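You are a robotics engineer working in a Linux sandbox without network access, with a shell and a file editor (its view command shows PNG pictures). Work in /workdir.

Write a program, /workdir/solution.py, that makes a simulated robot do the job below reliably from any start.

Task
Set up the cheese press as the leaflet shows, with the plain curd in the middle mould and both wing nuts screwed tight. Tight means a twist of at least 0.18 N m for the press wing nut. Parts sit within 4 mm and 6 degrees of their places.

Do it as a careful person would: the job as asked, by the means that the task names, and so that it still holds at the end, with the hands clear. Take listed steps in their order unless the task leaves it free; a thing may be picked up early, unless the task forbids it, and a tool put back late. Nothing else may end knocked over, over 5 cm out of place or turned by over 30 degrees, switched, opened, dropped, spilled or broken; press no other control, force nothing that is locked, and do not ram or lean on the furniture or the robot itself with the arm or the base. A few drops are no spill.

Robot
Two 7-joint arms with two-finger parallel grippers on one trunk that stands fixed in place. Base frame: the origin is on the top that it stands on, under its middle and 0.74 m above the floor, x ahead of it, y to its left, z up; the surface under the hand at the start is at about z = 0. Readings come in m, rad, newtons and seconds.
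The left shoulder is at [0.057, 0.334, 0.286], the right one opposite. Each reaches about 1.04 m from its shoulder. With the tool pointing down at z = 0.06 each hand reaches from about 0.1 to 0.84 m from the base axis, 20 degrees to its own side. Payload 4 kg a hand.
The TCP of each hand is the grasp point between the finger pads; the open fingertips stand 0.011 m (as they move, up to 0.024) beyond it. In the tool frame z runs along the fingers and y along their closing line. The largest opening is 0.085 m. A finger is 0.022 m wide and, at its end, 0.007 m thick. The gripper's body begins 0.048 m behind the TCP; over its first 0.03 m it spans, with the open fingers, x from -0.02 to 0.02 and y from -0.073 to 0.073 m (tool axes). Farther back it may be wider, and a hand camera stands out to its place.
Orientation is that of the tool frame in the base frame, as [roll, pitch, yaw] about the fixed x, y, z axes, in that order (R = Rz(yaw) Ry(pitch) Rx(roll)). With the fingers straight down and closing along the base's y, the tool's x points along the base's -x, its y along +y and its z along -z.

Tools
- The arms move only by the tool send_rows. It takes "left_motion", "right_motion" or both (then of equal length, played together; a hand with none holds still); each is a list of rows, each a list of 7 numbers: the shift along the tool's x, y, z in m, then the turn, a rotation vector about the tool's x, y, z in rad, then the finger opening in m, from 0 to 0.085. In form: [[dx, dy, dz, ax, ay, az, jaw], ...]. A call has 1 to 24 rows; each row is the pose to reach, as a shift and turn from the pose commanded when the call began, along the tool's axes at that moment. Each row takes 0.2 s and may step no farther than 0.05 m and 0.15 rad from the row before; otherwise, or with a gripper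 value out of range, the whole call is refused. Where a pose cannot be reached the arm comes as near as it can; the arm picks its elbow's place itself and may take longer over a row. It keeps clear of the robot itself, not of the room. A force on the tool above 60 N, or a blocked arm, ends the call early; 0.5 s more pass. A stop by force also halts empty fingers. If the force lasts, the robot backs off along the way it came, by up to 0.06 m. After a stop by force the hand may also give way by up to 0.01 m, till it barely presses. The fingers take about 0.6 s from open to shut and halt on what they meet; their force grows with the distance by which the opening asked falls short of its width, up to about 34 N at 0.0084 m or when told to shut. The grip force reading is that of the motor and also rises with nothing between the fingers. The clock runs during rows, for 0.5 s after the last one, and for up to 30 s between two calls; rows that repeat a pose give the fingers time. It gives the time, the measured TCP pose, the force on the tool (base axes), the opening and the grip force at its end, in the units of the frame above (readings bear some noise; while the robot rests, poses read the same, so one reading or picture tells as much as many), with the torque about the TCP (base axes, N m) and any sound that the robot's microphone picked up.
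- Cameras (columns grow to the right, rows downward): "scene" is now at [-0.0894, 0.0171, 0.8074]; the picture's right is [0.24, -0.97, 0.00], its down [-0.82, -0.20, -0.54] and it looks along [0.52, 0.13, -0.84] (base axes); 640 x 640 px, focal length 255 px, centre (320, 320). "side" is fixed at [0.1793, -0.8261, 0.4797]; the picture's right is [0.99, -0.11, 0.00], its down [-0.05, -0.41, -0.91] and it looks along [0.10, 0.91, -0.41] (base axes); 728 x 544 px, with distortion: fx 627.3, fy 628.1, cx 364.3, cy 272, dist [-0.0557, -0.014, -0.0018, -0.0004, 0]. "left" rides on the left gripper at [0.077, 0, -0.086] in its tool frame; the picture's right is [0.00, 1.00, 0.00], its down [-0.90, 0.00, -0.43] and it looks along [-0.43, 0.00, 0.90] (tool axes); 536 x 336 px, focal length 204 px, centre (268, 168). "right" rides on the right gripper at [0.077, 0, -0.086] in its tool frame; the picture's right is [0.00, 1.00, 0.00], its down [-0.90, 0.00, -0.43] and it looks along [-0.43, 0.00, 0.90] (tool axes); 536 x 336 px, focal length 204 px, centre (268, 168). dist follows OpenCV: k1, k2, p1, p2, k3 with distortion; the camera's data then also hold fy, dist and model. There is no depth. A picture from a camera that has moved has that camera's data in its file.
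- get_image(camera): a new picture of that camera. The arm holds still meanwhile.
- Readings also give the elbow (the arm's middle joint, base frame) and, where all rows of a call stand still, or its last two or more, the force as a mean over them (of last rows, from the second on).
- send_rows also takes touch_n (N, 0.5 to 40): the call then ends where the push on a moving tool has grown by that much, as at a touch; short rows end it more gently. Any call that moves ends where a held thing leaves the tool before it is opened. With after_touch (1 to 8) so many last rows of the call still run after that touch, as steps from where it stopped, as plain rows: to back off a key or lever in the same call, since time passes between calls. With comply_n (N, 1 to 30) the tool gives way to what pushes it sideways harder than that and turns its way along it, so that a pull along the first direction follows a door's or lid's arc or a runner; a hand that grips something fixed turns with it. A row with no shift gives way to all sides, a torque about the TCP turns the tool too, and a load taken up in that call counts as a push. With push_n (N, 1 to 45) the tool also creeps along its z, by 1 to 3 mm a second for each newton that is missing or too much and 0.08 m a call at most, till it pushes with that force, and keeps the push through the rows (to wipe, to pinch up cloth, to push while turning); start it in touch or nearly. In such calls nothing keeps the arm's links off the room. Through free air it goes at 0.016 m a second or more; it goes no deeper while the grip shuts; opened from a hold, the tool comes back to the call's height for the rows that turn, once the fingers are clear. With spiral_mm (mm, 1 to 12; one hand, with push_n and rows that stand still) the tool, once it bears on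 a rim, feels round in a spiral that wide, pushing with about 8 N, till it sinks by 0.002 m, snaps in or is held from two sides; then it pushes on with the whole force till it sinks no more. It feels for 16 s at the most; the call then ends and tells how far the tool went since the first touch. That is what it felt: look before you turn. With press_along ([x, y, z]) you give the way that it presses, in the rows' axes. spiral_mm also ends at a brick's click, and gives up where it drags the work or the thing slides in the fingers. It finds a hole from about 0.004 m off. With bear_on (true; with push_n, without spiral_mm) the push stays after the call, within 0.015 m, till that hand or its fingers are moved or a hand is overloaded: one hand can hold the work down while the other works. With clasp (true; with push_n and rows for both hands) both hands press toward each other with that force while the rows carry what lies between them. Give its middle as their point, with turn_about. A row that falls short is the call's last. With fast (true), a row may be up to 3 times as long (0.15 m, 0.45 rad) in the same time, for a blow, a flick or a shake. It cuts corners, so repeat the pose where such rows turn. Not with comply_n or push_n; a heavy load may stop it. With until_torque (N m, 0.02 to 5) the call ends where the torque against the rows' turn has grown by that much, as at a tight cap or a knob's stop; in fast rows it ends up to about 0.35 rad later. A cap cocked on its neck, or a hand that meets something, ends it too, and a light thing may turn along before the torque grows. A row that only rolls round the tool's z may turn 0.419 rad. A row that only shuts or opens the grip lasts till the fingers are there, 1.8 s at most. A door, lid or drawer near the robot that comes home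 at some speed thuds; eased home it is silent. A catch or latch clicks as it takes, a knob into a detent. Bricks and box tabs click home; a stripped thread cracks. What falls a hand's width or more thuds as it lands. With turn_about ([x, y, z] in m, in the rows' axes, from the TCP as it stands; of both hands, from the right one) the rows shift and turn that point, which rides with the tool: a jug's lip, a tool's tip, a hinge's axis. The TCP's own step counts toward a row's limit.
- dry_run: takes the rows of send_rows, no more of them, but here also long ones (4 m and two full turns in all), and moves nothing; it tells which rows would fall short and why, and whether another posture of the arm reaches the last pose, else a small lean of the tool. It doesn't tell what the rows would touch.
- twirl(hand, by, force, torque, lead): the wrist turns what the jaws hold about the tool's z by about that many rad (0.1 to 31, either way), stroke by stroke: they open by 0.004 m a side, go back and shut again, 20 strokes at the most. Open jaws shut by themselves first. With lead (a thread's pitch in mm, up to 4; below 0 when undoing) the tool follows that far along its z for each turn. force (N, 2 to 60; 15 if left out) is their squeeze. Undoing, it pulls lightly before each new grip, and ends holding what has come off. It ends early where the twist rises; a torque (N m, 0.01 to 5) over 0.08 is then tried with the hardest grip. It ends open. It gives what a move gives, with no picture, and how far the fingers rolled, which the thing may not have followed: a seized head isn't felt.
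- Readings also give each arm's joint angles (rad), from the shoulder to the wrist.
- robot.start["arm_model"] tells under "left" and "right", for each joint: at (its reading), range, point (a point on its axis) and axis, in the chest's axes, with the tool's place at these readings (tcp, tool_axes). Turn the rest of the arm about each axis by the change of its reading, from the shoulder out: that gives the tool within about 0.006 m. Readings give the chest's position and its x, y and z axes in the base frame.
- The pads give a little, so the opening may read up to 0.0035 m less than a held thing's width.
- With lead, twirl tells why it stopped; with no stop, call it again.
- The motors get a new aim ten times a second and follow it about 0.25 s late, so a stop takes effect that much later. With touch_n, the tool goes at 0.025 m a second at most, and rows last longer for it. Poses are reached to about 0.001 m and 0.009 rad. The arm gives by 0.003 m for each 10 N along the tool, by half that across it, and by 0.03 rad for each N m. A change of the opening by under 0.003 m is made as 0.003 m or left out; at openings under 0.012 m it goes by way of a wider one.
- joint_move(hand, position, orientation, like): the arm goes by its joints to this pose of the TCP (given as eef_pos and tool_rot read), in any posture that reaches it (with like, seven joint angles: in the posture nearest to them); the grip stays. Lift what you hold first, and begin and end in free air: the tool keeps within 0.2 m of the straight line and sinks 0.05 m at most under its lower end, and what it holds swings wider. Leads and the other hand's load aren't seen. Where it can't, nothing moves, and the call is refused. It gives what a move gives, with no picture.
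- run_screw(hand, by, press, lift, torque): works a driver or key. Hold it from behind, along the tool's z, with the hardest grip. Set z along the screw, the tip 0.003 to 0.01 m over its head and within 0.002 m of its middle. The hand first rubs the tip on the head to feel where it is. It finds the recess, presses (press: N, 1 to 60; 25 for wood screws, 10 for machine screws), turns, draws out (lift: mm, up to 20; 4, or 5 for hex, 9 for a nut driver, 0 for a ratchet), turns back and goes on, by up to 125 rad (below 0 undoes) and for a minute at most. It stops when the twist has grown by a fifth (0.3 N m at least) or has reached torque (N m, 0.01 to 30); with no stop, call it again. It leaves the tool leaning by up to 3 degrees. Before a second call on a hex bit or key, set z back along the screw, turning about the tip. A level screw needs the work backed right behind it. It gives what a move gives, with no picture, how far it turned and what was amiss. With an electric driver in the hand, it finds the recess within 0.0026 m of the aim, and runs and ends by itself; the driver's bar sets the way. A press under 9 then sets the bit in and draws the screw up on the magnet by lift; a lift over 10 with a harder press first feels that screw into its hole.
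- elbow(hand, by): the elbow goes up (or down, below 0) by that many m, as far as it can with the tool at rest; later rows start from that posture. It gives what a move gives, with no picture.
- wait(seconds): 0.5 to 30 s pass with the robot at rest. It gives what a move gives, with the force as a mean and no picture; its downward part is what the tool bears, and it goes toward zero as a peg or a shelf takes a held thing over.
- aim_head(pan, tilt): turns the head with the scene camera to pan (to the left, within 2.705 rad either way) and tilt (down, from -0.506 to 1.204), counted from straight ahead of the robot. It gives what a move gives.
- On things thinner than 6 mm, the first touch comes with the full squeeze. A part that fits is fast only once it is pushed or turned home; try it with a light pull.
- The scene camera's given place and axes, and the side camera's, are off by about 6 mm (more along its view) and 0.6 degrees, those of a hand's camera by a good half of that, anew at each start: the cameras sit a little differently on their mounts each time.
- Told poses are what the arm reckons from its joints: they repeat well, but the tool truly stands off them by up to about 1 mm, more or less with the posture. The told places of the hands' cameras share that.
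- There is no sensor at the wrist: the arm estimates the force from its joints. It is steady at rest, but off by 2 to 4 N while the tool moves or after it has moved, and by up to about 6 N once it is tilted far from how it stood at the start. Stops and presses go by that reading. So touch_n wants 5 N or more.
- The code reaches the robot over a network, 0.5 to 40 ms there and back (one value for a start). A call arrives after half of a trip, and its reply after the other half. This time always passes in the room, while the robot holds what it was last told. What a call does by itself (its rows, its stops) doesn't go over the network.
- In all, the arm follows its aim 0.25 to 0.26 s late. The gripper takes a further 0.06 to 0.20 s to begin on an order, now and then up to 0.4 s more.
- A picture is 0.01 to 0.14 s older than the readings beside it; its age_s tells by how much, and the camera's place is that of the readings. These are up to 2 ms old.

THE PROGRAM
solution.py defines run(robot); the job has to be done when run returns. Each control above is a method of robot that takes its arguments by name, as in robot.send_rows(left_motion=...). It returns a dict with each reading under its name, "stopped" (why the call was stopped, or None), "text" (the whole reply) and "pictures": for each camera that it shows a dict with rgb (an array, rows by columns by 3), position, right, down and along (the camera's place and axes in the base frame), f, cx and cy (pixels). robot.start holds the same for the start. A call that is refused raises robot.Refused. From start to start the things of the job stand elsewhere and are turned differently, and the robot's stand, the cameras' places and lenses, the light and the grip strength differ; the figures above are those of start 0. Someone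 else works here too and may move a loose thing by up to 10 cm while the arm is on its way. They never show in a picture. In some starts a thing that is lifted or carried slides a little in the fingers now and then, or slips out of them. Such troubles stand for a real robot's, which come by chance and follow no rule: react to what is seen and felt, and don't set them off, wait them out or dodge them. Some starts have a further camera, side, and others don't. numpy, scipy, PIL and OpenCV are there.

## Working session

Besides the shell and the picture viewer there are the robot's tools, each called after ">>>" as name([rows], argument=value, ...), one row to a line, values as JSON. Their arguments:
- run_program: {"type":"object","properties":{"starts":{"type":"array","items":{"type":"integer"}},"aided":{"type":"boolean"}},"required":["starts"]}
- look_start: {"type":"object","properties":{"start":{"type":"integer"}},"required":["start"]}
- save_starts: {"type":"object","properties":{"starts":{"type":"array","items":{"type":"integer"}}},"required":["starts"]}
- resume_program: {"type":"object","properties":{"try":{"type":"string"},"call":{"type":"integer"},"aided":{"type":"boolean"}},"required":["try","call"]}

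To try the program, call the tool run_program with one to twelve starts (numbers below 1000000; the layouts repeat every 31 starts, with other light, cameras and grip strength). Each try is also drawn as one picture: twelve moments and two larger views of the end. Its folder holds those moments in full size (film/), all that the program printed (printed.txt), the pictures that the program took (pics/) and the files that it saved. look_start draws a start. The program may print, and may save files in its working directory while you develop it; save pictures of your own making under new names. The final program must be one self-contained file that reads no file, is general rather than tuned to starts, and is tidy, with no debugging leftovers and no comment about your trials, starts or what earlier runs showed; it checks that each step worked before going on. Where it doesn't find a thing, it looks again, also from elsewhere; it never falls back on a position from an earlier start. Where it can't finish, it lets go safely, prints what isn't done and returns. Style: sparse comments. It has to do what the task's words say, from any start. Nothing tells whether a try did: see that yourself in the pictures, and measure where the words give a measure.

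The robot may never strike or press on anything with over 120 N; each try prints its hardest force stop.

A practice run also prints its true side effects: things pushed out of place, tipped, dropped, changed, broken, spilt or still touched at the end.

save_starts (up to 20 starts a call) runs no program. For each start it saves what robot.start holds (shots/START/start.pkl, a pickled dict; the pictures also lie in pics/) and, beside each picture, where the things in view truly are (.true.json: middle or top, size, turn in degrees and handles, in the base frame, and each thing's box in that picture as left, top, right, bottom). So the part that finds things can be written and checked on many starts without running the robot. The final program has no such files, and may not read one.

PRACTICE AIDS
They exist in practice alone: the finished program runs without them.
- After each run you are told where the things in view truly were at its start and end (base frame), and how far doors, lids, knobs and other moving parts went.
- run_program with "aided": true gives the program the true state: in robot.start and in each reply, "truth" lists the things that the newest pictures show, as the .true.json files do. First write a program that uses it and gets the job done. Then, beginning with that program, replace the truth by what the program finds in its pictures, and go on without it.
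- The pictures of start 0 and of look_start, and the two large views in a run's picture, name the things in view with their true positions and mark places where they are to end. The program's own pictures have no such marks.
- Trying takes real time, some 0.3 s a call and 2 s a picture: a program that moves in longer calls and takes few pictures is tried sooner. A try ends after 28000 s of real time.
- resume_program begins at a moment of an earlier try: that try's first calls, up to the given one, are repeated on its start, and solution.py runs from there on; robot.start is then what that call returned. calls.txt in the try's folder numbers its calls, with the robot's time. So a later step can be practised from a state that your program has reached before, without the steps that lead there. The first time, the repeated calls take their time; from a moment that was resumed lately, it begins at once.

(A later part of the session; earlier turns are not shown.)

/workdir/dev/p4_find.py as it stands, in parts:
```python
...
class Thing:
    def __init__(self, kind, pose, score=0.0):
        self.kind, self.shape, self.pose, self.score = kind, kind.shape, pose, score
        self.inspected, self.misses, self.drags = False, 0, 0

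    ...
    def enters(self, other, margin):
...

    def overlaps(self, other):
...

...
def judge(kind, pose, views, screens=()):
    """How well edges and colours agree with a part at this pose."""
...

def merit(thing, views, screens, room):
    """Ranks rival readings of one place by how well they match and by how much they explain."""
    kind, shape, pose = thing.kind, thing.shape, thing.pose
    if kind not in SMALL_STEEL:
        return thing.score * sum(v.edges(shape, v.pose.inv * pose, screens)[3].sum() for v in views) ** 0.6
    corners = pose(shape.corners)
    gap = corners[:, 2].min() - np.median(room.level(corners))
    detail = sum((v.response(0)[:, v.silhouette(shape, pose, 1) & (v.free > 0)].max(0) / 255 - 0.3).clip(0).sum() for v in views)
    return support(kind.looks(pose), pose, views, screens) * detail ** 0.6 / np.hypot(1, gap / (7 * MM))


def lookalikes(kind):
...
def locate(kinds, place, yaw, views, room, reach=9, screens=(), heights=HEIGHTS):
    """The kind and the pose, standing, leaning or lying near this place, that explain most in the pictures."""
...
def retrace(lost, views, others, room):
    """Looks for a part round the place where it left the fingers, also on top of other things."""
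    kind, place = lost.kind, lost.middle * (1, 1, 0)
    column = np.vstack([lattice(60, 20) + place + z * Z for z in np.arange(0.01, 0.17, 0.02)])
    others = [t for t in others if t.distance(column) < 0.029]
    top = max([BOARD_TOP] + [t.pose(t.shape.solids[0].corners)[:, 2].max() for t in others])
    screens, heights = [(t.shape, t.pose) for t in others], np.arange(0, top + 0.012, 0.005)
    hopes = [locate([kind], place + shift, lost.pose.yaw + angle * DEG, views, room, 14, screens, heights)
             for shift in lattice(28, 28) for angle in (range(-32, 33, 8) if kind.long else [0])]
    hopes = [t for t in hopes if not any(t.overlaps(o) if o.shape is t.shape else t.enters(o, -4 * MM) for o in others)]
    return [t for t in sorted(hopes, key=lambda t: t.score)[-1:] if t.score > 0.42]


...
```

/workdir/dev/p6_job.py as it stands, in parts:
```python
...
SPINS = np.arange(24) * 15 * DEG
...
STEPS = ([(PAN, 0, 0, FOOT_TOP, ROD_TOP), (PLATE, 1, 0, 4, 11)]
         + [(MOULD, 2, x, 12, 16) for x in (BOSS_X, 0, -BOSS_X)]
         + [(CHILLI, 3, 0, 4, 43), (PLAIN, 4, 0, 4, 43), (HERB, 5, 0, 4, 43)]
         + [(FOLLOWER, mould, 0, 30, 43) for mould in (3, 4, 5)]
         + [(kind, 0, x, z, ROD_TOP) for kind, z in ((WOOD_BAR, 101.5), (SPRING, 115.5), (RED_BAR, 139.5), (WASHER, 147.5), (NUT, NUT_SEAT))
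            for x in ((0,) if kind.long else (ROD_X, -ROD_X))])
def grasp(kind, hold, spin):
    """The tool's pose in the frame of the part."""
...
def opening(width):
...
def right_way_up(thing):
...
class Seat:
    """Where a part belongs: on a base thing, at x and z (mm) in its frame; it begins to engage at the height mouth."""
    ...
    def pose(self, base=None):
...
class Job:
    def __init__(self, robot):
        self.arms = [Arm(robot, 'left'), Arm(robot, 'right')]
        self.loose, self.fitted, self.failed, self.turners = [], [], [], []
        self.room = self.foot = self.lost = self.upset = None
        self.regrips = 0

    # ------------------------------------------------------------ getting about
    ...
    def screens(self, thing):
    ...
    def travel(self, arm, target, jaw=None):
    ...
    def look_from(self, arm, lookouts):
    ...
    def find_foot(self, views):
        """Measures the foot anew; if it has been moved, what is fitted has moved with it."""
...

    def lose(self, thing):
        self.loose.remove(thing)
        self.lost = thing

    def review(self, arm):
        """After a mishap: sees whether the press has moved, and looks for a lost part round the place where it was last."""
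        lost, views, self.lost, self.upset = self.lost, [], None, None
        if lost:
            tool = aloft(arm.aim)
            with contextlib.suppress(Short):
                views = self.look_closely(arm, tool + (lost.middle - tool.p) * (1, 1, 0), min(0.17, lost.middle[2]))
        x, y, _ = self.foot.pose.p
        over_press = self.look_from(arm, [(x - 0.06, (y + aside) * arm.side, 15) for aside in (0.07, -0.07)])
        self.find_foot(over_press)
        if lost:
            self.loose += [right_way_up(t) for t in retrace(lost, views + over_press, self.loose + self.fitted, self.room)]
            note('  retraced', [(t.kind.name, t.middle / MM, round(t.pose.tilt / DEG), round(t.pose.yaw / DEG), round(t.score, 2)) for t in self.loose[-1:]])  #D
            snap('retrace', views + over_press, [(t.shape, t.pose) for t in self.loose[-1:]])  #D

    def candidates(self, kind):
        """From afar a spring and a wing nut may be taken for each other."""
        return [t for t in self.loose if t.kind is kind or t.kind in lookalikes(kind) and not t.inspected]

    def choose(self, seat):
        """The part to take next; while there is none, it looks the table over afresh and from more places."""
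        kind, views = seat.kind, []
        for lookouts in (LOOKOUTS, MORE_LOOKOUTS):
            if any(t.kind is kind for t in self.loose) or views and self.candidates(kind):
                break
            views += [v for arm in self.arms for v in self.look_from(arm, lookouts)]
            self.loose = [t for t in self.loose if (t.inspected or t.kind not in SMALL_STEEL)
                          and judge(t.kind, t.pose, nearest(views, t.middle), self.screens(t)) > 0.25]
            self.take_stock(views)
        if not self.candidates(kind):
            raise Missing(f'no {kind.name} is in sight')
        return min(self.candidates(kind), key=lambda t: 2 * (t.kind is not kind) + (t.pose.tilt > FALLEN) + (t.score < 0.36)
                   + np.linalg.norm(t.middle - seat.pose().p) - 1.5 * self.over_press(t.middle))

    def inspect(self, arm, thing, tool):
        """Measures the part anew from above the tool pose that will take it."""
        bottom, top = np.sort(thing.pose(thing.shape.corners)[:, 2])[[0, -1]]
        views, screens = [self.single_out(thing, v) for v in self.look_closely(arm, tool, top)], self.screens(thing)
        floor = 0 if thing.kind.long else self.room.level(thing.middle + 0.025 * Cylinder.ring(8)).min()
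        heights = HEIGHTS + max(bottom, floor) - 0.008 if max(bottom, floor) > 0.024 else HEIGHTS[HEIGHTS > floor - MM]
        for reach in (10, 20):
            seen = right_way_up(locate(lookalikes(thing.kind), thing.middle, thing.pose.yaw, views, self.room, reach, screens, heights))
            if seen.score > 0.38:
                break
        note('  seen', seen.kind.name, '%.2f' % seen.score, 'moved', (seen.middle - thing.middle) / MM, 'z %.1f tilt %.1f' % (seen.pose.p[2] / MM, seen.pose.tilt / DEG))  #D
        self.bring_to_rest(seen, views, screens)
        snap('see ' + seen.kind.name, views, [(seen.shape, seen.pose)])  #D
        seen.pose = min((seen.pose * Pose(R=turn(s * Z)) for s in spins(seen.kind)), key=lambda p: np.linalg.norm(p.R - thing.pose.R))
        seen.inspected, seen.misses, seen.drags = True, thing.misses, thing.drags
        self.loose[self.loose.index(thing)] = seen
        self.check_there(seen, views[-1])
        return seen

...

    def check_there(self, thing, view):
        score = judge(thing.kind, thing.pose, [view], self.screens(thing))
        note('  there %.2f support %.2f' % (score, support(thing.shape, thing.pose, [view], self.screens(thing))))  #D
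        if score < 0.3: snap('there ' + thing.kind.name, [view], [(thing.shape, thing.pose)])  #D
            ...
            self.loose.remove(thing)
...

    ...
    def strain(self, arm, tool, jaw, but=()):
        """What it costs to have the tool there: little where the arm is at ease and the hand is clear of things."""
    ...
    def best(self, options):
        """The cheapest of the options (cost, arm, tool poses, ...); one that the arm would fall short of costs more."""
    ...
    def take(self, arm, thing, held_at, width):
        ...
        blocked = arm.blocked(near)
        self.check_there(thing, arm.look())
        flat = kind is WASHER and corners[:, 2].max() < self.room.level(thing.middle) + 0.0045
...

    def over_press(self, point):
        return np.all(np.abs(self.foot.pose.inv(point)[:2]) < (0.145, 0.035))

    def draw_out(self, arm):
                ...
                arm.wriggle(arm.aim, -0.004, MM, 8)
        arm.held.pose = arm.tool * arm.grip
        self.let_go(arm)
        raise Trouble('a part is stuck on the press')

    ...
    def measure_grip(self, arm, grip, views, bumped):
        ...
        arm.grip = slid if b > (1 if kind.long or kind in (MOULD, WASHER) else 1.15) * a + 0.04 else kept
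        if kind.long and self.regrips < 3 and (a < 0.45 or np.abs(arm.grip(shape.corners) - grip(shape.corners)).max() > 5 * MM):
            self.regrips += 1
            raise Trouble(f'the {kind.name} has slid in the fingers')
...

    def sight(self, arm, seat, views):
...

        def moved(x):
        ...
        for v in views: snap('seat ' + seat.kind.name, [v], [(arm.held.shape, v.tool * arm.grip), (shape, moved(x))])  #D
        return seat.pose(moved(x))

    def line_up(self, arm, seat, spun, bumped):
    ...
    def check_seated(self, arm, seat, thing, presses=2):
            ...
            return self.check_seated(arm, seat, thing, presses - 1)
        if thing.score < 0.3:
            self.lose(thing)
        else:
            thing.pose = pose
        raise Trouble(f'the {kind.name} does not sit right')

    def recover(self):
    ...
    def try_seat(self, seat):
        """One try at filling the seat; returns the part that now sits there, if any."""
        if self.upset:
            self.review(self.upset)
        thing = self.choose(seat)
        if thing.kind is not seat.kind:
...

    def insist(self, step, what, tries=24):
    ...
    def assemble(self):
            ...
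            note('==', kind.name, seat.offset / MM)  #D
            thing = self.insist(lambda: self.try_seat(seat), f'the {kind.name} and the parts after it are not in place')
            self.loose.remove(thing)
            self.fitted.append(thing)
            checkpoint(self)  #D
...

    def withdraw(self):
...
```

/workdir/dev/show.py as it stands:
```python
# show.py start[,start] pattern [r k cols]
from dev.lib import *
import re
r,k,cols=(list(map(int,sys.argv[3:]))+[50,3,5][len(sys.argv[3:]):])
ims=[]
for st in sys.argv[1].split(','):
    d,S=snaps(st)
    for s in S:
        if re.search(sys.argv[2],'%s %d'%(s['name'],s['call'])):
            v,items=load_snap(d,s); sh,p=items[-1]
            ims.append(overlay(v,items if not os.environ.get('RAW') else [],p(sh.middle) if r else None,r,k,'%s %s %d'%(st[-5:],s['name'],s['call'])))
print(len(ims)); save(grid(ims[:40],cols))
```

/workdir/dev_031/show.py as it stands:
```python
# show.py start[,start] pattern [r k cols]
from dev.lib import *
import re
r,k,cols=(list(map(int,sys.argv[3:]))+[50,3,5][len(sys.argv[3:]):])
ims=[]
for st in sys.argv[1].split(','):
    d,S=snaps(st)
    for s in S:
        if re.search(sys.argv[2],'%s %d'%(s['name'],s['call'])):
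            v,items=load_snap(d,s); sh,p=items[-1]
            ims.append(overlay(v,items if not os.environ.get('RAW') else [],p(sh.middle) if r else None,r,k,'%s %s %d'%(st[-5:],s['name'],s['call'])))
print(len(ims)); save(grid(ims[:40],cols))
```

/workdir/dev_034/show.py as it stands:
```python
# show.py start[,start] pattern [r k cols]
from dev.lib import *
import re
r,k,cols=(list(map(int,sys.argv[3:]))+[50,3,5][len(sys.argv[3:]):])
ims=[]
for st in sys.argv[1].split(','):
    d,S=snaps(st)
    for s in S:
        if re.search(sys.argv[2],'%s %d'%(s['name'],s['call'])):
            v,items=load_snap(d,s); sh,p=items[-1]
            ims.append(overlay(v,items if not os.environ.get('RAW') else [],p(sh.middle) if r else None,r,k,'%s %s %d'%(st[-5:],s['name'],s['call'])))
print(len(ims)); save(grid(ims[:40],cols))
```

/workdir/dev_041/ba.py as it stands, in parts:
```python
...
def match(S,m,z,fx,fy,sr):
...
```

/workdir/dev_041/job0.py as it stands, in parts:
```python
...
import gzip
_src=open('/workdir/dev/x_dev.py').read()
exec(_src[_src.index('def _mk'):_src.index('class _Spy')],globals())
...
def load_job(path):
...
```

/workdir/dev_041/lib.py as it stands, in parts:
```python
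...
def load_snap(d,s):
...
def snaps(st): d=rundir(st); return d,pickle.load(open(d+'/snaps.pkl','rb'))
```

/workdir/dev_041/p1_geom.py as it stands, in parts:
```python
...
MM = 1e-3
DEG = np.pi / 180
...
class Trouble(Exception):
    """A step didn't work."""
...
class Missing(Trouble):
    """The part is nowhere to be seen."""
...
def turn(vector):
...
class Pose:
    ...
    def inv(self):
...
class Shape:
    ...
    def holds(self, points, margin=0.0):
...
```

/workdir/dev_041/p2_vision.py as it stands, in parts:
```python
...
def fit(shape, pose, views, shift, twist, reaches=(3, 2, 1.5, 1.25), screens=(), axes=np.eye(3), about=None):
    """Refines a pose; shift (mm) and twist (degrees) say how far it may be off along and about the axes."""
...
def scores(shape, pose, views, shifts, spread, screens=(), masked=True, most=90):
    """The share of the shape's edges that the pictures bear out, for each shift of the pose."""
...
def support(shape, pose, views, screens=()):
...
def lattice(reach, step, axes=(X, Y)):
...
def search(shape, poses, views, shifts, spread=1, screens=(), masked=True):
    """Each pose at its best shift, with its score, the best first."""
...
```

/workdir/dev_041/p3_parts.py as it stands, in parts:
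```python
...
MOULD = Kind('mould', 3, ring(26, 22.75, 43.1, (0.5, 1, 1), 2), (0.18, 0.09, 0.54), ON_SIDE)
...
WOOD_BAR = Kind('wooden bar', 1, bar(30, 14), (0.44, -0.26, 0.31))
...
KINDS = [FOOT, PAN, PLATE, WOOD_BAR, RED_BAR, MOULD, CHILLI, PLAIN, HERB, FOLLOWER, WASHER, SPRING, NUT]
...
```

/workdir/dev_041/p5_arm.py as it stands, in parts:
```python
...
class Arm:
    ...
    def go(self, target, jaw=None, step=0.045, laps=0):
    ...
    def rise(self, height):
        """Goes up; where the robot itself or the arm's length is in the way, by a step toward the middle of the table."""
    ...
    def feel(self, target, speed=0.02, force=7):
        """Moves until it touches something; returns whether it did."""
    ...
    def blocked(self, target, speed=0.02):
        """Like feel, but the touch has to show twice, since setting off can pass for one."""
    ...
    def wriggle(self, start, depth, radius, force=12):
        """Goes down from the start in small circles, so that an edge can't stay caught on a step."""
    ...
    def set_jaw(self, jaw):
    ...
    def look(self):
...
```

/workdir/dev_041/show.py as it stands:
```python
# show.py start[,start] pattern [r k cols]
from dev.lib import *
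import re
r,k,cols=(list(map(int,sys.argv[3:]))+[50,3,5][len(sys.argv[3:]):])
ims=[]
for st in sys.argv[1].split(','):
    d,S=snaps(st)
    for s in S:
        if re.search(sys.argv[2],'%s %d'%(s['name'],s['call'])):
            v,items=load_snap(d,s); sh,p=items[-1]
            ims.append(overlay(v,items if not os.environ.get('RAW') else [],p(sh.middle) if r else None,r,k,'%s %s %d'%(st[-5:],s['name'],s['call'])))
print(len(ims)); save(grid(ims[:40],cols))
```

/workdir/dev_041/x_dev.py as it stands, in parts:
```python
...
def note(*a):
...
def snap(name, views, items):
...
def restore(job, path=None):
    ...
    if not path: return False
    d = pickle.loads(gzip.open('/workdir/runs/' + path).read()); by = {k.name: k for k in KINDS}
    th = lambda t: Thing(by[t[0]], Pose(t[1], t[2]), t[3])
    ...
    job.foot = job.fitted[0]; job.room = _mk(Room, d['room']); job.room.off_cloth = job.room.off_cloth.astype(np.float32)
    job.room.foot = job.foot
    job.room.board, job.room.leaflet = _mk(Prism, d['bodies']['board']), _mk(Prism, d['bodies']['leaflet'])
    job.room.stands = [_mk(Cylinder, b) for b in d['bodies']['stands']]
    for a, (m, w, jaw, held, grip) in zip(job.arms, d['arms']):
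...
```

```bash
cd /workdir; cat > /tmp/w/e4.py <<'EOF'
import sys; sys.path.insert(0,'/workdir')
from dev.ed import ed
ed('p4_find.py','self.inspected, self.misses, self.drags = False, 0, 0','self.inspected, self.misses, self.drags, self.seat = False, 0, 0, None')
ed('p4_find.py','''    hopes = [t for t in hopes if not any(t.overlaps(o) if o.shape is t.shape else t.enters(o, -4 * MM) for o in others)]
    return [t for t in sorted(hopes, key=lambda t: t.score)[-1:] if t.score > 0.42]
''','''    hopes = [t for t in hopes if t.score > 0.42]
    hopes = [t for t in hopes if not any(t.overlaps(o) if o.shape is t.shape else t.enters(o, -4 * MM) for o in others)]
    return sorted(hopes, key=lambda t: t.score)[-1:]
''')
ed('p6_job.py','''        x, y, _ = self.foot.pose.p
        over_press = self.look_from(arm, [(x - 0.06, (y + aside) * arm.side, 15) for aside in (0.07, -0.07)])
        self.find_foot(over_press)
        if lost:
            self.loose += [right_way_up(t) for t in retrace(lost, views + over_press, self.loose + self.fitted, self.room)]
''','''        x, y, _ = self.foot.pose.p
        over_press = self.look_from(arm, [(x - 0.06, (y + aside) * arm.side, 15) for aside in (0.07, -0.07)])
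        self.find_foot(over_press)
        if lost:
            found = [right_way_up(t) for t in retrace(lost, views + over_press, self.loose + self.fitted, self.room)]
            self.loose += found or [lost] * (judge(lost.kind, lost.pose, views, self.screens(lost)) > 0.3)
''')
ed('p6_job.py','''            snap('retrace', views + over_press, [(t.shape, t.pose) for t in self.loose[-1:]])  #D
''','''            snap('retrace', views + over_press, [(t.shape, t.pose) for t in self.loose[-1:]])  #D
        if WOOD_BAR not in [t.kind for t in self.fitted]:
            for mould in [t for t in self.fitted if t.kind is MOULD and t.drags < 3 and self.off_boss(t, over_press)]:
                self.reseat(mould)
                self.upset = arm

    def off_boss(self, mould, views):
        """Whether the mould has been knocked aside; its pose is corrected then."""
        home = mould.seat.pose()
        shifts = np.vstack([lattice(20, 1.25) + Z * z * MM for z in (0, 2, 4)])
        merits = scores(MOULD.shape, home, views, shifts, 0, [(t.shape, t.pose) for t in self.fitted[:3]], most=200)
        note('  mould', shifts[merits.argmax()] / MM, '%.2f %.2f' % (merits.max(), merits[np.linalg.norm(shifts[:, :2], axis=1) < 3.3 * MM].max()))  #D
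        if merits.max() < max(0.35, 1.08 * merits[np.linalg.norm(shifts[:, :2], axis=1) < 3.3 * MM].max()):
            return False
        mould.pose = fit(MOULD.shape, home + shifts[merits.argmax()], views, 1, 0.01, (2, 1.5, 1.25))
        snap('mould', views, [(MOULD.shape, mould.pose)])  #D
        return True

    def reseat(self, mould):
        """Slides a mould back onto its boss, with what it holds."""
        load, jaw = [t for t in self.fitted[1:] if mould in (t, t.seat.base)], opening(0.052)
        tools = [mould.pose * grasp(MOULD, (0, 22, 0), spin) for spin in SPINS]
        _, arm, (tool,) = self.best([(self.strain(arm, tool, jaw, load), arm, (tool,)) for arm in self.arms for tool in tools])
        shift, mould.drags = (mould.seat.pose().p - mould.pose.p) * (1, 1, 0), mould.drags + 1
        self.travel(arm, tool + Z * 0.05, jaw)
        for thing in load:
            thing.pose = thing.seat.pose()
        if not arm.blocked(tool):
            arm.grasp(0.047)
            arm.go(arm.aim + Z * 0.004)
            arm.blocked(arm.aim + shift, 0.01)
            arm.feel(arm.aim + Z * -0.009, 0.006, 6)
            note('  reseat', shift / MM, (arm.tool.p - tool.p) / MM, arm.width)  #D
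            arm.wriggle(arm.aim + Z * MM, 0.004, 1.5 * MM, 8)
            note('  reseat', (arm.tool.p - tool.p) / MM)  #D
            arm.set_jaw(jaw)
        arm.rise(0.05)
''')
ed('p6_job.py','''        return seat.pose(moved(x))
''','''        if max((support(shape, moved(x), [v], s) for v, s in zip(views[:-1], screens)), default=1) < 0.3:
            raise Trouble(f'the {base.kind.name} is not where it was')
        if base.kind is MOULD and base.misses < 2 and np.linalg.norm((moved(x).p - base.seat.pose().p)[:2]) > 4.5 * MM:
            base.misses += 1
            raise Trouble('a mould is off its boss')
        return seat.pose(moved(x))
''')
ed('p6_job.py','''        if thing.score < 0.3:
            self.lose(thing)
        else:
            thing.pose = pose
        raise Trouble(f'the {kind.name} does not sit right')
''','''        thing.pose = pose if thing.score > 0.3 else goal
        self.lose(thing)
        raise Trouble(f'the {kind.name} does not sit right')
''')
ed('p6_job.py','''        if self.upset:
            self.review(self.upset)
''','''        while self.upset:
            self.review(self.upset)
''')
ed('p6_job.py','''            thing = self.insist(lambda: self.try_seat(seat), f'the {kind.name} and the parts after it are not in place')
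            self.loose.remove(thing)
''','''            if kind is WOOD_BAR:  # it is going to cover the moulds
                self.upset = self.arms[0]
            thing = self.insist(lambda: self.try_seat(seat), f'the {kind.name} and the parts after it are not in place')
            thing.seat, thing.misses, thing.drags = seat, 0, 0
            self.loose.remove(thing)
''')
ed('p6_job.py','''            self.loose.remove(thing)
            raise Trouble(f'the {thing.kind.name} is no longer there')
''','''            self.lose(thing)
            raise Trouble(f'the {thing.kind.name} is no longer there')
''')
ed('x_dev.py','''    job.room.foot = job.foot
''','''    job.room.foot = job.foot
    for t, (kind, base, *place) in zip(job.fitted[1:], STEPS): t.seat = Seat(kind, job.fitted[base], *place)
''')
EOF
python /tmp/w/e4.py; grep -n "self.lost\|\.lose(\|self.upset" dev/p6_job.py; cat dev/x_drop.py; grep -h "no longer there" runs/03[1-9]*/log.txt runs/04*/log.txt | cut -c1-60 | awk '{$1="";print}' | sort | uniq -c
```

```text
71:        self.room = self.foot = self.lost = self.upset = None
219:        self.lost = thing
223:        lost, views, self.lost, self.upset = self.lost, [], None, None
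239:                self.upset = arm
326:            self.lose(thing)
760:        self.lose(thing)
767:                arm.held.pose, self.upset = arm.tool * arm.grip, arm
768:                self.lose(arm.held)
782:        while self.upset:
783:            self.review(self.upset)
791:        self.upset = arm
805:            self.lose(thing)
807:        self.upset = None
902:                self.upset = self.arms[0]

def _run(robot):
    job = Job(robot); restore(job)
    arm = job.arms[0]; thing = next(t for t in job.loose if t.kind is PAN)
    thing.pose = Seat(PAN, job.foot, *STEPS[0][2:]).pose(); job.lose(thing); job.upset = arm
    arm.rise(0.03)
    global STEPS_
    del STEPS[2:]
    job.tighten = lambda: None
    job.assemble(); job.withdraw()
      1  TROUBLE the draining plate is no longer there
      1  TROUBLE the draining plate is no longer there [(0.066
      1  TROUBLE the draining plate is no longer there [(0.067
      1  TROUBLE the draining plate is no longer there [(0.084
      1  TROUBLE the draining plate is no longer there [(0.085
      1  TROUBLE the follower is no longer there [(0.0851, 0.0
      2  TROUBLE the mould is no longer there [(0.0852, 0.1),
      1  TROUBLE the mould is no longer there [(0.0853, 0.1),
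      3  TROUBLE the spring is no longer there
      1  TROUBLE the spring is no longer there [(0.0224, 0.1),
      1  TROUBLE the spring is no longer there [(0.0853, 0.0),
      1  TROUBLE the spring is no longer there [(0.0853, 0.1),
      1  TROUBLE the whey pan is no longer there
      1  TROUBLE the whey pan is no longer there [(0.0765, 0.1
      1  TROUBLE the whey pan is no longer there [(0.0852, 0.0
      6  TROUBLE the wing nut is no longer there
      1  TROUBLE the wing nut is no longer there [(0.0212, 0.0
      1  TROUBLE the wing nut is no longer there [(0.0532, 0.1
      1  TROUBLE the wing nut is no longer there [(0.0533, 0.0
      1  TROUBLE the wing nut is no longer there [(0.0533, 0.1
      1  TROUBLE the wing nut is no longer there [(0.0541, 0.0
      2  TROUBLE the wing nut is no longer there [(0.0848, 0.0
      1  TROUBLE the wing nut is no longer there [(0.0851, 0.2
      1  TROUBLE the wing nut is no longer there [(0.0853, 0.0
      1  TROUBLE the wooden bar is no longer there [(0.0853, 0
```

```bash
cd /workdir; cat > /tmp/w/e5.py <<'EOF'
import sys; sys.path.insert(0,'/workdir')
from dev.ed import ed
ed('p6_job.py','''    def lose(self, thing):
        self.loose.remove(thing)
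        self.lost = thing
''','''    def lose(self, arm, thing):
        self.loose.remove(thing)
        self.lost, self.upset = thing, arm
''')
ed('p6_job.py','''        lost, views, self.lost, self.upset = self.lost, [], None, None
''','''        lost, views = self.lost, []
''')
ed('p6_job.py','''        if WOOD_BAR not in [t.kind for t in self.fitted]:
''','''        self.lost = self.upset = None
        if WOOD_BAR not in [t.kind for t in self.fitted]:
''')
ed('p6_job.py','''        self.check_there(seen, views[-1])''','''        self.check_there(arm, seen, views[-1])''')
ed('p6_job.py','''        self.check_there(thing, arm.look())''','''        self.check_there(arm, thing, arm.look())''')
ed('p6_job.py','''    def check_there(self, thing, view):''','''    def check_there(self, arm, thing, view):''')
ed('p6_job.py','''            self.lose(thing)
            raise Trouble(f'the {thing.kind.name} is no longer there')
''','''            if self.over_press(thing.middle, 0.06) and thing.misses < 2:
                thing.misses += 1
                self.lose(arm, thing)
            else:
                self.loose.remove(thing)
            raise Trouble(f'the {thing.kind.name} is no longer there')
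''')
ed('p6_job.py','''    def over_press(self, point):
        return np.all(np.abs(self.foot.pose.inv(point)[:2]) < (0.145, 0.035))
''','''    def over_press(self, point, width=0.035):
        return np.all(np.abs(self.foot.pose.inv(point)[:2]) < (0.145, width))
''')
ed('p6_job.py','''        self.lose(thing)
        raise Trouble(f'the {kind.name} does not sit right')''','''        self.lose(arm, thing)
        raise Trouble(f'the {kind.name} does not sit right')''')
ed('p6_job.py','''                arm.held.pose, self.upset = arm.tool * arm.grip, arm
                self.lose(arm.held)
''','''                arm.held.pose = arm.tool * arm.grip
                self.lose(arm, arm.held)
''')
ed('p6_job.py','''            self.lose(thing)
            raise Trouble('the wing nut is not on its rod')''','''            self.lose(arm, thing)
            raise Trouble('the wing nut is not on its rod')''')
ed('p6_job.py','''        if not self.candidates(kind):
            raise Missing(f'no {kind.name} is in sight')
''','''        if not self.candidates(kind):
            self.lost = Thing(kind, self.foot.pose * Pose((next(self.nooks), 0, 0.05)))
            self.upset = self.arms[0]
            raise Missing(f'no {kind.name} is in sight')
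''')
ed('p6_job.py','''        self.regrips = 0
''','''        self.regrips, self.nooks = 0, itertools.cycle((0, 0.1, -0.1))
''')
ed('p6_job.py','''            self.loose += found or [lost] * (judge(lost.kind, lost.pose, views, self.screens(lost)) > 0.3)
''','''            for thing in found or [lost] * (judge(lost.kind, lost.pose, views, self.screens(lost)) > 0.3):
                thing.misses, thing.drags = lost.misses, lost.drags
                self.loose.append(thing)
''')
EOF
python /tmp/w/e5.py; cat > dev/x_knock.py <<'EOF'


def _run(robot):
    job = Job(robot); restore(job)
    arm = job.arms[0]; mould = job.fitted[3]; good = mould.seat.offset.copy()
    mould.seat.offset = good + (0.002, 0.009, 0.004); job.reseat(mould); mould.seat.offset = good; mould.drags = 0
    for t in job.fitted[1:]:
        if mould in (t, t.seat.base): t.pose = t.seat.pose()
    note('knocked')
    del STEPS[12:]
    job.tighten = lambda: None
    job.assemble(); job.withdraw()
EOF
ls runs/041_start2053/*.pkl | tr '\n' ' '; R=041_start2053/state387.pkl ./mk dev/x_dev.py dev/x_knock.py
```

```text
runs/041_start2053/snaps.pkl runs/041_start2053/state1010.pkl runs/041_start2053/state130.pkl runs/041_start2053/state167.pkl runs/041_start2053/state209.pkl runs/041_start2053/state248.pkl runs/041_start2053/state290.pkl runs/041_start2053/state339.pkl runs/041_start2053/state387.pkl runs/041_start2053/state42.pkl runs/041_start2053/state483.pkl runs/041_start2053/state521.pkl runs/041_start2053/state569.pkl runs/041_start2053/state668.pkl runs/041_start2053/state710.pkl runs/041_start2053/state805.pkl runs/041_start2053/state857.pkl runs/041_start2053/state895.pkl runs/041_start2053/state91.pkl runs/041_start2053/state931.pkl runs/041_start2053/state971.pkl 2016 solution.py
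```

>>> resume_program(try="041_start2053", call=387)

```text
start 2053: the program ran to its end; ended at 933 s after 334 calls; force stops 0; side effects: none; picture: runs/042_start2053/film.png
truly, at the start (base frame, m): cheese press foot middle [0.38, 0.0, 0.088], turned -90.0 degrees; whey pan middle [0.494, 0.343, 0.014], turned 91.0 degrees; draining plate middle [0.405, 0.29, 0.016], turned -90.0 degrees; cheese mould middle [0.485, -0.154, 0.03], turned 112.0 degrees; chilli curd middle [0.423, -0.279, 0.021], turned 7.0 degrees; cheese follower middle [0.335, -0.21, 0.024], turned -90.0 degrees; cheese mould middle [0.511, -0.263, 0.03], turned -142.0 degrees; plain curd middle [0.311, -0.439, 0.018], turned -120.0 degrees; cheese follower middle [0.341, -0.338, 0.024], turned 175.0 degrees; cheese mould middle [0.532, -0.347, 0.03], turned 1.0 degrees; herb curd middle [0.415, -0.21, 0.021], turned -90.0 degrees; cheese follower middle [0.128, -0.138, 0.016], turned 10.0 degrees; wooden press bar middle [0.197, 0.25, 0.007], turned -87.0 degrees; red press bar middle [0.252, 0.27, 0.022], turned -90.0 degrees; press spring middle [0.202, 0.009, 0.012], turned 72.0 degrees; brass press washer middle [0.255, -0.196, 0.017], turned -90.0 degrees
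truly, at the end (base frame, m): cheese press foot middle [0.38, 0.0, 0.088], turned -90.0 degrees; whey pan middle [0.381, 0.0, 0.038], turned 90.0 degrees; draining plate middle [0.381, 0.001, 0.044], turned -91.0 degrees; cheese mould middle [0.381, 0.068, 0.069], turned 139.0 degrees; chilli curd middle [0.382, 0.067, 0.065], turned 18.0 degrees; cheese follower middle [0.38, 0.069, 0.094], turned -90.0 degrees; cheese mould middle [0.382, 0.003, 0.071], turned -114.0 degrees; plain curd middle [0.381, 0.005, 0.065], turned -95.0 degrees; cheese follower middle [0.381, -0.066, 0.094], turned -142.0 degrees; cheese mould middle [0.381, -0.065, 0.069], turned 44.0 degrees; herb curd middle [0.381, -0.065, 0.065], turned -91.0 degrees; cheese follower middle [0.382, 0.005, 0.094], turned 71.0 degrees; wooden press bar middle [0.38, 0.001, 0.117], turned -90.0 degrees; red press bar middle [0.252, 0.27, 0.022], turned -90.0 degrees; press spring middle [0.202, 0.009, 0.012], turned 72.0 degrees; brass press washer middle [0.255, -0.196, 0.017], turned -90.0 degrees
```

```bash
cd /workdir; ./lg 2053 "." 170 130 | grep -vE "there|settle|steady|dry|plan |grip |coarse"
```

```text
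 395   reseat [-9.65  2.71  0.  ] [-8.9   2.61  3.58] 0.0517
 396   reseat [-8.    2.01  3.58]
 398 knocked
 398 == follower [ 0.  0. 30.]
 406   seen follower 0.81 moved [0.53 0.67 1.03] z 9.5 tilt 0.1
 419   in hand 0.72 0.73 [ 0.11 -0.02 -0.49 -0.36] [ 0.42 -0.03 -1.12 -0.13] w 19.0
 422   in hand 0.69 0.69 [ 0.19 -0.05 -0.66 -0.38] [ 0.43 -0.01 -1.21 -0.07] w 19.0
 425   in hand 0.69 0.69 [ 0.29 -0.04 -0.79 -0.48] [ 0.22 -0.05 -0.78 -0.39] w 19.0
 425   seat [ 0.14 -0.34  0.55] -0.00 support [0.81 0.75 0.78]
 425   TROUBLE a mould is off its boss [(0.0853, 0.1), (0.019, 24.1)]
 432   set down [ 0.34 -0.21  0.02]
 439   foot 0.73 0.74 [-0.48 -0.25  0.  ] -0.02
 439   mould [-8.75  2.5   2.  ] 0.86 0.53
 439   mould [0. 0. 0.] 0.88 0.88
 439   mould [ 0.   -1.25  0.  ] 0.88 0.88
 447   reseat [10.66 -1.54 -0.  ] [ 9.93 -2.09 -0.6 ] 0.0517
 448   reseat [10.63 -2.19 -1.1 ]
 457   foot 0.72 0.74 [-0.48 -0.26  0.  ] -0.03
 457   mould [0. 0. 2.] 0.86 0.86
 457   mould [0. 0. 2.] 0.88 0.88
 457   mould [1.25 0.   2.  ] 0.87 0.87
 465   seen follower 0.77 moved [-0.33  0.23 -0.79] z 8.3 tilt 0.3
 477   in hand 0.73 0.73 [-0.02  0.03  1.13  1.46] [-0.41 -0.01  3.21 -0.17] w 19.0
 480   in hand 0.69 0.71 [ 0.21 -0.01  2.19 -0.63] [-0.53 -0.04  3.33 -0.69] w 19.0
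 485   in hand 0.67 0.68 [ 0.15 -0.03  2.35 -0.65] [ 2.63 -0.08 -0.43 -0.2 ] w 19.0
 485   seat [-0.59  0.79 -0.26] -0.00 support [0.84 0.86 0.76]
 487   enter False [ 0.4  -0.08  5.61] depth 13.0 release 0.0 [ 0.6 -0.9  2. ]
 488   down [-0.    0.52 -0.19] [-0.1 -1.1  1.5]
 500   placed [-0.97  1.26  0.26] yaw -0.00 tilt 0.5 judge 0.67
 500 == follower [ 0.  0. 30.]
 507   seen follower 0.81 moved [-0.48  0.54 -1.58] z -0.3 tilt 0.2
 519   in hand 0.65 0.64 [ 0.41 -0.03  0.04 -0.11] [-1.93  0.01  3.22  5.34] w 19.7
 522   in hand 0.67 0.67 [ 0.27 -0.03  0.18 -0.15] [ 0.22 -0.04  0.12 -0.02] w 19.7
 525   in hand 0.64 0.63 [ 0.33 -0.04  0.14 -0.19] [ 1.73 -0.16 -1.49  0.36] w 19.7
 525   seat [-0.7   1.33  0.08] -0.00 support [0.84 0.83 0.77]
 529   enter False [0.65 0.01 5.05] depth 13.0 release 0.0 [1.6 1.2 2.6]
 530   down [-0.25  0.11 -1.85] [-0.1 -2.2  5.2]
 538   placed [-0.88 -1.04  1.01] yaw -0.01 tilt 1.7 judge 0.63
 538 == follower [ 0.  0. 30.]
 546   seen follower 0.76 moved [0.75 0.11 0.15] z 9.3 tilt 0.2
 559   in hand 0.70 0.71 [ 0.26  0.02 -0.72 -0.2 ] [ 0.72  0.04 -1.46 -0.04] w 20.1
 562   in hand 0.69 0.68 [ 0.37  0.06 -0.95 -0.16] [ 0.56  0.01 -1.33 -0.06] w 19.7
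 567   in hand 0.67 0.70 [ 0.34  0.03 -0.93 -0.25] [ 1.44  0.14 -5.19  4.59] w 19.7
 567   seat [-0.24  1.    0.4 ] -0.00 support [0.89 0.88 0.81]
 570   enter False [-0.17 -0.02  5.16] depth 13.0 release 0.5 [0.6 2.3 1.2]
 571   down [0.23 0.38 0.86] [1.2 2.3 1.9]
 583   placed [ 0.34  0.32 -0.14] yaw 0.00 tilt 0.3 judge 0.68
 583 == wooden bar [  0.    0.  101.5]
 590   foot 0.78 0.78 [-0.41  0.18 -0.  ] 0.04
 590   mould [0. 0. 2.] 0.87 0.87
 590   mould [0.   1.25 4.  ] 0.88 0.88
 590   mould [0.   1.25 4.  ] 0.88 0.88
 593   shift cost 50.6 ('right', array([52., -0.,  5.]), '15', array([0.47, 0.24, 0.04]), '15')
 600   seen wooden bar 0.94 moved [ 1.15 -0.04  2.33] z 0.9 tilt 0.9
 604   dragged [-25.   0.   0.] [-22.6   1.2   0. ] [4.9 0.4 8.5] from z 14.2
 605    short [ -3.1  -1.3 -27. ] [-0.23  0.4   0.24] [0.17 0.25 0.08] [ 1.01  1.07 -0.79  1.25  0.76  1.12  1.28]
 614   seen wooden bar 0.41 moved [  8.85 -87.54   0.69] z 1.3 tilt 0.1
 626   in hand 0.80 0.76 [ 0.16 -0.14 -0.24  0.25] [-3.2  -0.14 -0.96  0.43] w 29.9
 629   in hand 0.79 0.74 [ 0.01 -0.12 -0.01 -0.67] [-2.57 -0.15 -0.48 -2.17] w 29.9
 632   in hand 0.79 0.71 [ 0.   -0.13  0.36 -1.64] [-4.41 -0.12 -0.74 -2.07] w 29.9
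 632   seat [ 0.08 -0.3   0.06] -0.10 support [0.69 0.63 0.74]
 637   enter False [ 0.23  0.02 52.43] depth 59.0 release 0.0 [1.  0.7 4.3]
 640   caught 12.626819134802485 [0.3 0.3 1. ]
 642   caught 12.126819134802485 [-0.4  1.   2.5]
 644   caught 12.02681913480247 [1.1 1.4 2.7]
 646   caught 11.826819134802491 [ 0.9 -0.5  1.6]
 647   down [ 0.33 -0.08 11.63] [1.7 0.5 1. ]
 651   in hand 0.12 0.59 [-0.05 -0.01  0.01 -0.02] [ 13.89  -0.05 -10.52  13.86] w 29.9
 651   TROUBLE the wooden bar has slid in the fingers [(0.0847, 0.1), (0.0299, 31.5)]
 657   set down [0.19 0.18 0.02]
 663   foot 0.73 0.74 [-0.26 -0.26  0.  ] -0.10
 663   mould [0. 0. 4.] 0.85 0.85
 663   mould [1.25 2.5  2.  ] 0.87 0.87
 663   mould [1.25 0.   0.  ] 0.86 0.86
 670   seen wooden bar 0.98 moved [-13.56  69.63  -8.64] z 0.0 tilt 0.3
 670   TROUBLE the wooden bar lies otherwise than it seemed [(0.0847, 0.1), (0.0853, 0.0)]
 682   seen wooden bar 0.98 moved [0.04 0.28 0.49] z 0.5 tilt 0.2
 694   in hand 0.91 0.91 [ 0.32 -0.14 -0.04 -0.24] [ 0.42 -0.15 -0.17 -0.4 ] w 29.9
 697   in hand 0.92 0.92 [ 0.33 -0.15 -0.2  -0.32] [ 0.42 -0.13 -0.35 -0.45] w 29.9
 700   in hand 0.92 0.92 [ 0.4  -0.15 -0.16 -0.37] [ 0.51 -0.13 -0.1  -0.47] w 29.9
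 700   seat [-0.   -0.24 -0.02] -0.13 support [0.66 0.63 0.74]
 708   enter False [ 0.18  0.12 50.74] depth 59.0 release 0.0 [2.  1.3 0.3]
 712   down [-0.12  0.62  0.54] [0.9 2.5 2.2]
 720   placed [-0.23  0.85  0.87] yaw -0.08 tilt 0.8 judge 0.85
 720 == tighten
 721 end t 932.5
```

```bash
cd /workdir; for k in "whey pan" "draining plate" "wooden bar" "red bar"; do echo "$k:" $(grep -h "seen $k" runs/03[1-9]*/log.txt runs/04*/log.txt | sed -E "s/.*seen $k ([0-9.]+).*/\1/" | sort -n | head -24 | tr '\n' ' '); done; ./py dev/show.py 042_start2053 "(see wood.* 614|seat wood.* 632)" 0 1 3
```

```text
whey pan: 0.00 0.45 0.65 0.68 0.68 0.71 0.72 0.73 0.74 0.74 0.75 0.76 0.76 0.76 0.78 0.78 0.78 0.79 0.79 0.79 0.79 0.81 0.82 0.82
draining plate: 0.00 0.09 0.13 0.32 0.33 0.40 0.45 0.49 0.53 0.54 0.59 0.61 0.62 0.63 0.65 0.66 0.67 0.67 0.68 0.69 0.69 0.69 0.69 0.70
wooden bar: 0.25 0.41 0.63 0.66 0.73 0.77 0.89 0.90 0.91 0.92 0.93 0.94 0.94 0.94 0.95 0.95 0.95 0.95 0.95 0.95 0.96 0.96 0.96 0.96
red bar: 0.73 0.81 0.82 0.83 0.85 0.85 0.85 0.85 0.86 0.86 0.86 0.86 0.87 0.87 0.89 0.90 0.91 0.92 0.92 0.92 0.92 0.92 0.92 0.92
5
```

View /workdir/pics/a.png

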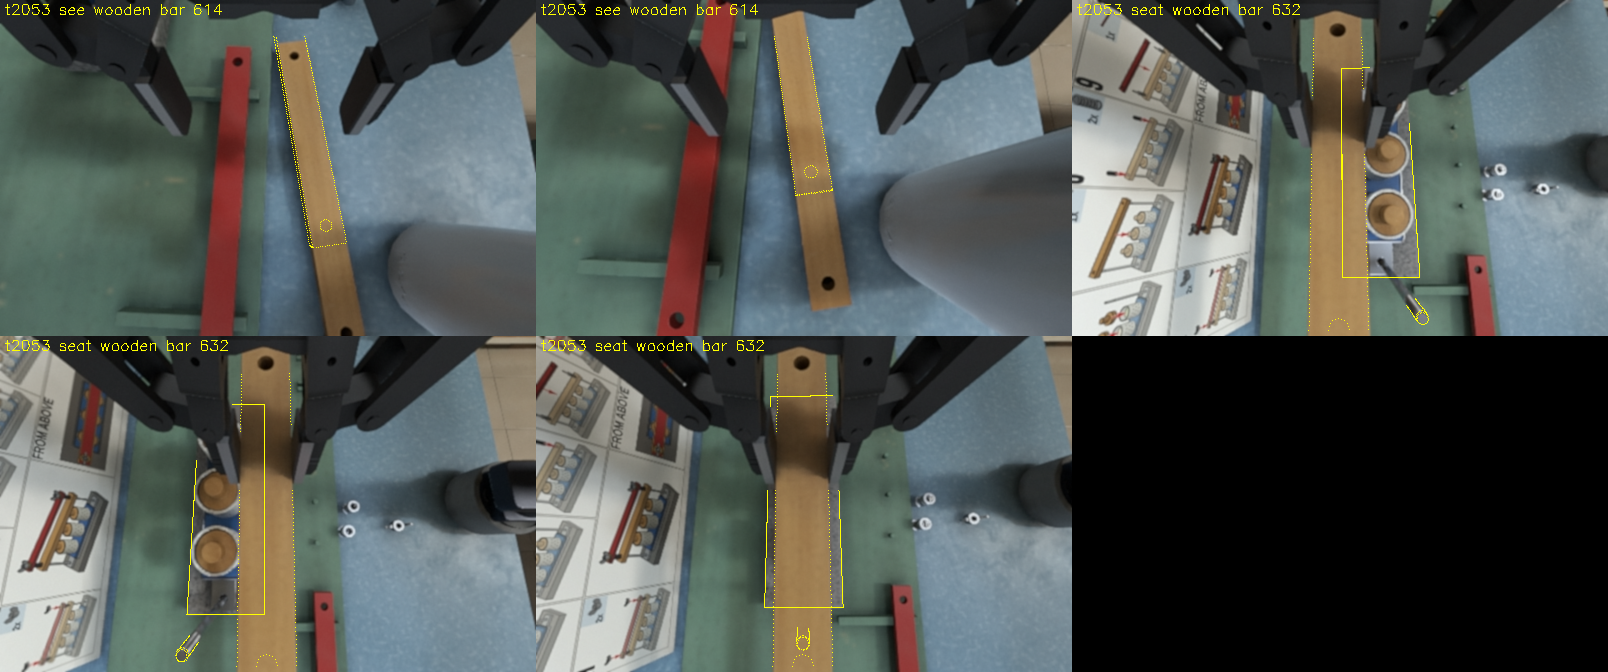

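```bash
cd /workdir; cat > /tmp/w/t_pin.py <<'EOF'
from dev.job0 import *
import collections,re
D=collections.defaultdict(list)
for d in sorted(glob.glob('/workdir/runs/04[12]_start*')):
    S=pickle.load(open(d+'/snaps.pkl','rb')); G=collections.defaultdict(list)
    for s in S:
        if re.match('(see|seat) (whey|drain|wood|red)',s['name']): G[s['name'],s['call']].append(s)
    for (name,call),ss in G.items():
        L=[load_snap(d,s) for s in ss]
        if name.startswith('seat'): V=[L[-1][0]]; sh,p=L[-1][1][0]; V0=[L[0][0]]; p0=L[0][1][0][1]
        else: V=[l[0] for l in L]; sh,p=L[-1][1][0]
        s=scores(sh,p,V,np.outer([0,0.007,-0.007],p.R[:,0]),0,most=400)
        D[name].append((round(s[0]-s[1:].max(),3),round(s[0],2),d[-4:]+':%d'%call))
for k,v in D.items(): print(k,len(v),' '.join('%.3f/%.2f/%s'%x for x in sorted(v)[:9]),'| max %.2f'%max(v)[0])
EOF
./py /tmp/w/t_pin.py
```

```text
see whey pan 19 0.115/0.81/2028:135 0.145/0.84/2046:50 0.150/0.85/2028:148 0.158/0.87/2039:50 0.162/0.89/2042:132 0.163/0.90/2055:86 0.166/0.87/2028:89 0.169/0.87/2028:51 0.172/0.88/2051:51 | max 0.20
seat whey pan 12 0.097/0.78/2039:68 0.111/0.83/2042:150 0.132/0.77/2046:68 0.135/0.79/2044:69 0.141/0.79/2053:69 0.142/0.77/2070:68 0.147/0.79/2028:166 0.148/0.78/2045:69 0.150/0.81/2051:69 | max 0.20
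see draining plate 30 -0.001/0.13/2070:566 0.002/0.38/2070:185 0.005/0.19/2045:137 0.005/0.38/2070:317 0.029/0.52/2070:158 0.030/0.42/2065:322 0.056/0.55/2065:228 0.072/0.55/2065:214 0.074/0.53/2070:136 | max 0.23
seat draining plate 19 0.095/0.69/2028:214 0.111/0.67/2051:111 0.123/0.58/2070:285 0.123/0.71/2039:118 0.131/0.58/2070:260 0.136/0.60/2070:241 0.148/0.67/2046:116 0.163/0.68/2065:416 0.185/0.71/2070:401 | max 0.25
see wooden bar 20 -0.001/0.65/2053:614 0.010/0.27/2053:594 0.119/0.96/2051:524 0.122/0.94/2039:711 0.123/0.96/2055:663 0.134/0.96/2028:645 0.136/0.85/2046:564 0.138/0.95/2065:855 0.139/0.93/2053:670 | max 0.22
seat wooden bar 12 0.002/0.79/2053:632 0.068/0.92/2039:729 0.087/0.92/2051:542 0.087/0.92/2053:700 0.092/0.92/2046:613 0.095/0.87/2053:650 0.120/0.93/2044:556 0.143/0.94/2028:663 0.152/0.92/2050:635 | max 0.18
see red bar 15 0.110/0.96/2046:744 0.119/0.96/2051:672 0.128/0.96/2039:840 0.130/0.95/2053:818 0.134/0.96/2055:830 0.136/0.96/2065:1046 0.138/0.96/2028:781 0.140/0.96/2028:819 0.141/0.96/2055:868 | max 0.15
seat red bar 10 0.097/0.92/2053:837 0.100/0.94/2039:859 0.105/0.93/2065:1065 0.113/0.93/2044:692 0.131/0.94/2051:691 0.169/0.92/2046:763 0.192/0.94/2042:758 0.193/0.93/2050:806 0.209/0.93/2055:887 | max 0.22
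```

```bash
cd /workdir; cat > /tmp/w/e6.py <<'EOF'
import sys; sys.path.insert(0,'/workdir')
from dev.ed import ed
ed('p4_find.py','''def merit(thing, views, screens, room):''','''def ends_show(kind, pose, views, screens=()):
    """Whether a long part matches better at this pose than a little farther along itself."""
    at, *beside = scores(kind.shape, pose, views, np.outer([0, 0.007, -0.007], pose.R[:, 0]), 0, screens, most=400)
    return not kind.long or at > max(beside) + 0.035


def merit(thing, views, screens, room):''')
ed('p6_job.py','''        for reach in (10, 20):
            seen = right_way_up(locate(lookalikes(thing.kind), thing.middle, thing.pose.yaw, views, self.room, reach, screens, heights))
            if seen.score > 0.38:
                break
''','''        for reach, turns in ((10, [0]), (20, range(-21, 22, 7) if thing.kind.long else [0])):
            seen = max((right_way_up(locate(lookalikes(thing.kind), thing.middle, thing.pose.yaw + a * DEG, views, self.room, reach,
                                            screens, heights)) for a in turns), key=lambda t: t.score)
            if seen.score > (0.6 if seen.kind.long else 0.38) and ends_show(seen.kind, seen.pose, views, screens):
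                break
''')
ed('p6_job.py','''        self.check_there(arm, seen, views[-1])''','''        self.check_there(arm, seen, views[-1], ends_show(seen.kind, seen.pose, views, screens))''')
ed('p6_job.py','''    def check_there(self, arm, thing, view):
        score = judge(thing.kind, thing.pose, [view], self.screens(thing))
''','''    def check_there(self, arm, thing, view, sure=True):
        score = sure * judge(thing.kind, thing.pose, [view], self.screens(thing))
''')
ed('p6_job.py','''        if kind.long and self.regrips < 3 and (a < 0.45 or np.abs(arm.grip(shape.corners) - grip(shape.corners)).max() > 5 * MM):
''','''        held_well = a > 0.45 and np.abs(arm.grip(shape.corners) - grip(shape.corners)).max() < 5 * MM and ends_show(kind, arm.grip, views)
        if kind.long and self.regrips < 3 and not held_well:
''')
EOF
python /tmp/w/e6.py; cat > /tmp/w/t_insp.py <<'EOF'
from dev.job0 import *
import dev.lib,re,collections
dev.lib.note=lambda *a:print('   ',*a) if 'seen' in a[0] else None
def states(d): return sorted(int(os.path.basename(f)[5:-4]) for f in glob.glob(d+'/state*.pkl'))
for run,calls in [a.split(':') for a in sys.argv[1:]]:
    d,S=snaps(run)
    for c in map(int,calls.split(',')):
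        L=[load_snap(d,s) for s in S if s['name'].startswith('see') and s['call']==c]; name=[s['name'] for s in S if s['name'].startswith('see') and s['call']==c][0][4:]
        V=[l[0] for l in L]; sh,p=L[-1][1][0]; kind=[k for k in KINDS if k.name==name][0]
        st=[s for s in states(d) if s<c]; job=load_job(os.path.basename(d)+'/state%d.pkl'%st[-1])
        line=[l for l in open(d+'/log.txt') if re.match(r'\s*%d\s+seen'%c,l)][0]; moved=np.array([float(x) for x in re.search(r'\[(.*?)\]',line).group(1).split()])*MM
        thing=min((t for t in job.loose if t.kind is kind),key=lambda t:np.linalg.norm(t.middle-p.p)); thing.pose=Pose(p.p-moved,turn(p.yaw*Z) if run!='042_start2053' else thing.pose.R)
        job.look_closely=lambda *a:V
        print(run,line.strip()); t=time.time()
        try: seen=job.inspect(job.arms[0],thing,None); print('    ->',seen.middle/MM,'%.1f'%(seen.pose.yaw/DEG),'%.1fs'%(time.time()-t))
        except Trouble as e: print('   ',e)
EOF
./py /tmp/w/t_insp.py 042_start2053:614 041_start2053:594 041_start2065:214,228,322 041_start2070:136,158,566 041_start2028:135
```

```text
042_start2053 614   seen wooden bar 0.41 moved [  8.85 -87.54   0.69] z 1.3 tilt 0.1
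      seen wooden bar 0.89 moved [-6.78 -3.37  0.81] z 0.1 tilt 0.3
    -> [173.67 248.89   7.08] 100.5 3.5s
041_start2053 594   seen wooden bar 0.25 moved [4.46 2.21 3.37] z 4.0 tilt 0.0
      seen wooden bar 0.89 moved [ 0.17 -0.06  1.75] z 0.9 tilt 0.4
    -> [172.62 251.74   7.39] 101.5 3.4s
041_start2065 214   seen draining plate 0.54 moved [ -2.85 -10.3   -1.07] z 19.3 tilt 0.1
      seen draining plate 0.70 moved [-3.02 55.64 -1.91] z 19.3 tilt 0.9
    -> [339.57 246.06  27.22] 89.1 0.4s
041_start2065 228   seen draining plate 0.62 moved [-0.02 -1.17 -1.64] z 18.4 tilt 0.1
      seen draining plate 0.70 moved [-0.03 61.36 -2.71] z 18.2 tilt 1.1
    -> [338.98 241.48  25.2 ] 89.2 0.4s
041_start2065 322   seen draining plate 0.40 moved [ 0.88  3.57 -3.11] z 24.7 tilt 0.4
      seen draining plate 0.54 moved [ 2.4  69.25 -6.68] z 23.4 tilt 0.7
    -> [338.75 246.86  32.33] 89.8 5.4s
041_start2070 136   seen draining plate 0.53 moved [-1.64 -5.88 -2.28] z 20.2 tilt 0.0
      seen draining plate 0.64 moved [ 1.41 59.42 -0.9 ] z 22.1 tilt 0.7
    -> [374.26 339.26  30.3 ] 87.5 5.4s
041_start2070 158   seen draining plate 0.49 moved [ 3.99 -0.06  0.73] z 21.4 tilt 0.2
      seen draining plate 0.59 moved [ 3.32 66.4   0.11] z 23.0 tilt 9.7
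    -> [375.07 339.85  30.92] 88.7 5.1s
041_start2070 566   seen draining plate 0.09 moved [-19.93 -19.9   -9.37] z 33.0 tilt 0.2
      seen draining plate 0.71 moved [-0.02  0.02  0.93] z 42.3 tilt 1.2
    -> [346.69  98.23  50.41] 102.8 0.5s
041_start2028 135   seen whey pan 0.75 moved [-0.34  0.74 -1.31] z 7.7 tilt 0.7
      seen whey pan 0.75 moved [-0.48  1.14 -1.74] z 7.7 tilt 0.8
    -> [500.49 211.45  13.61] 90.0 0.4s
```

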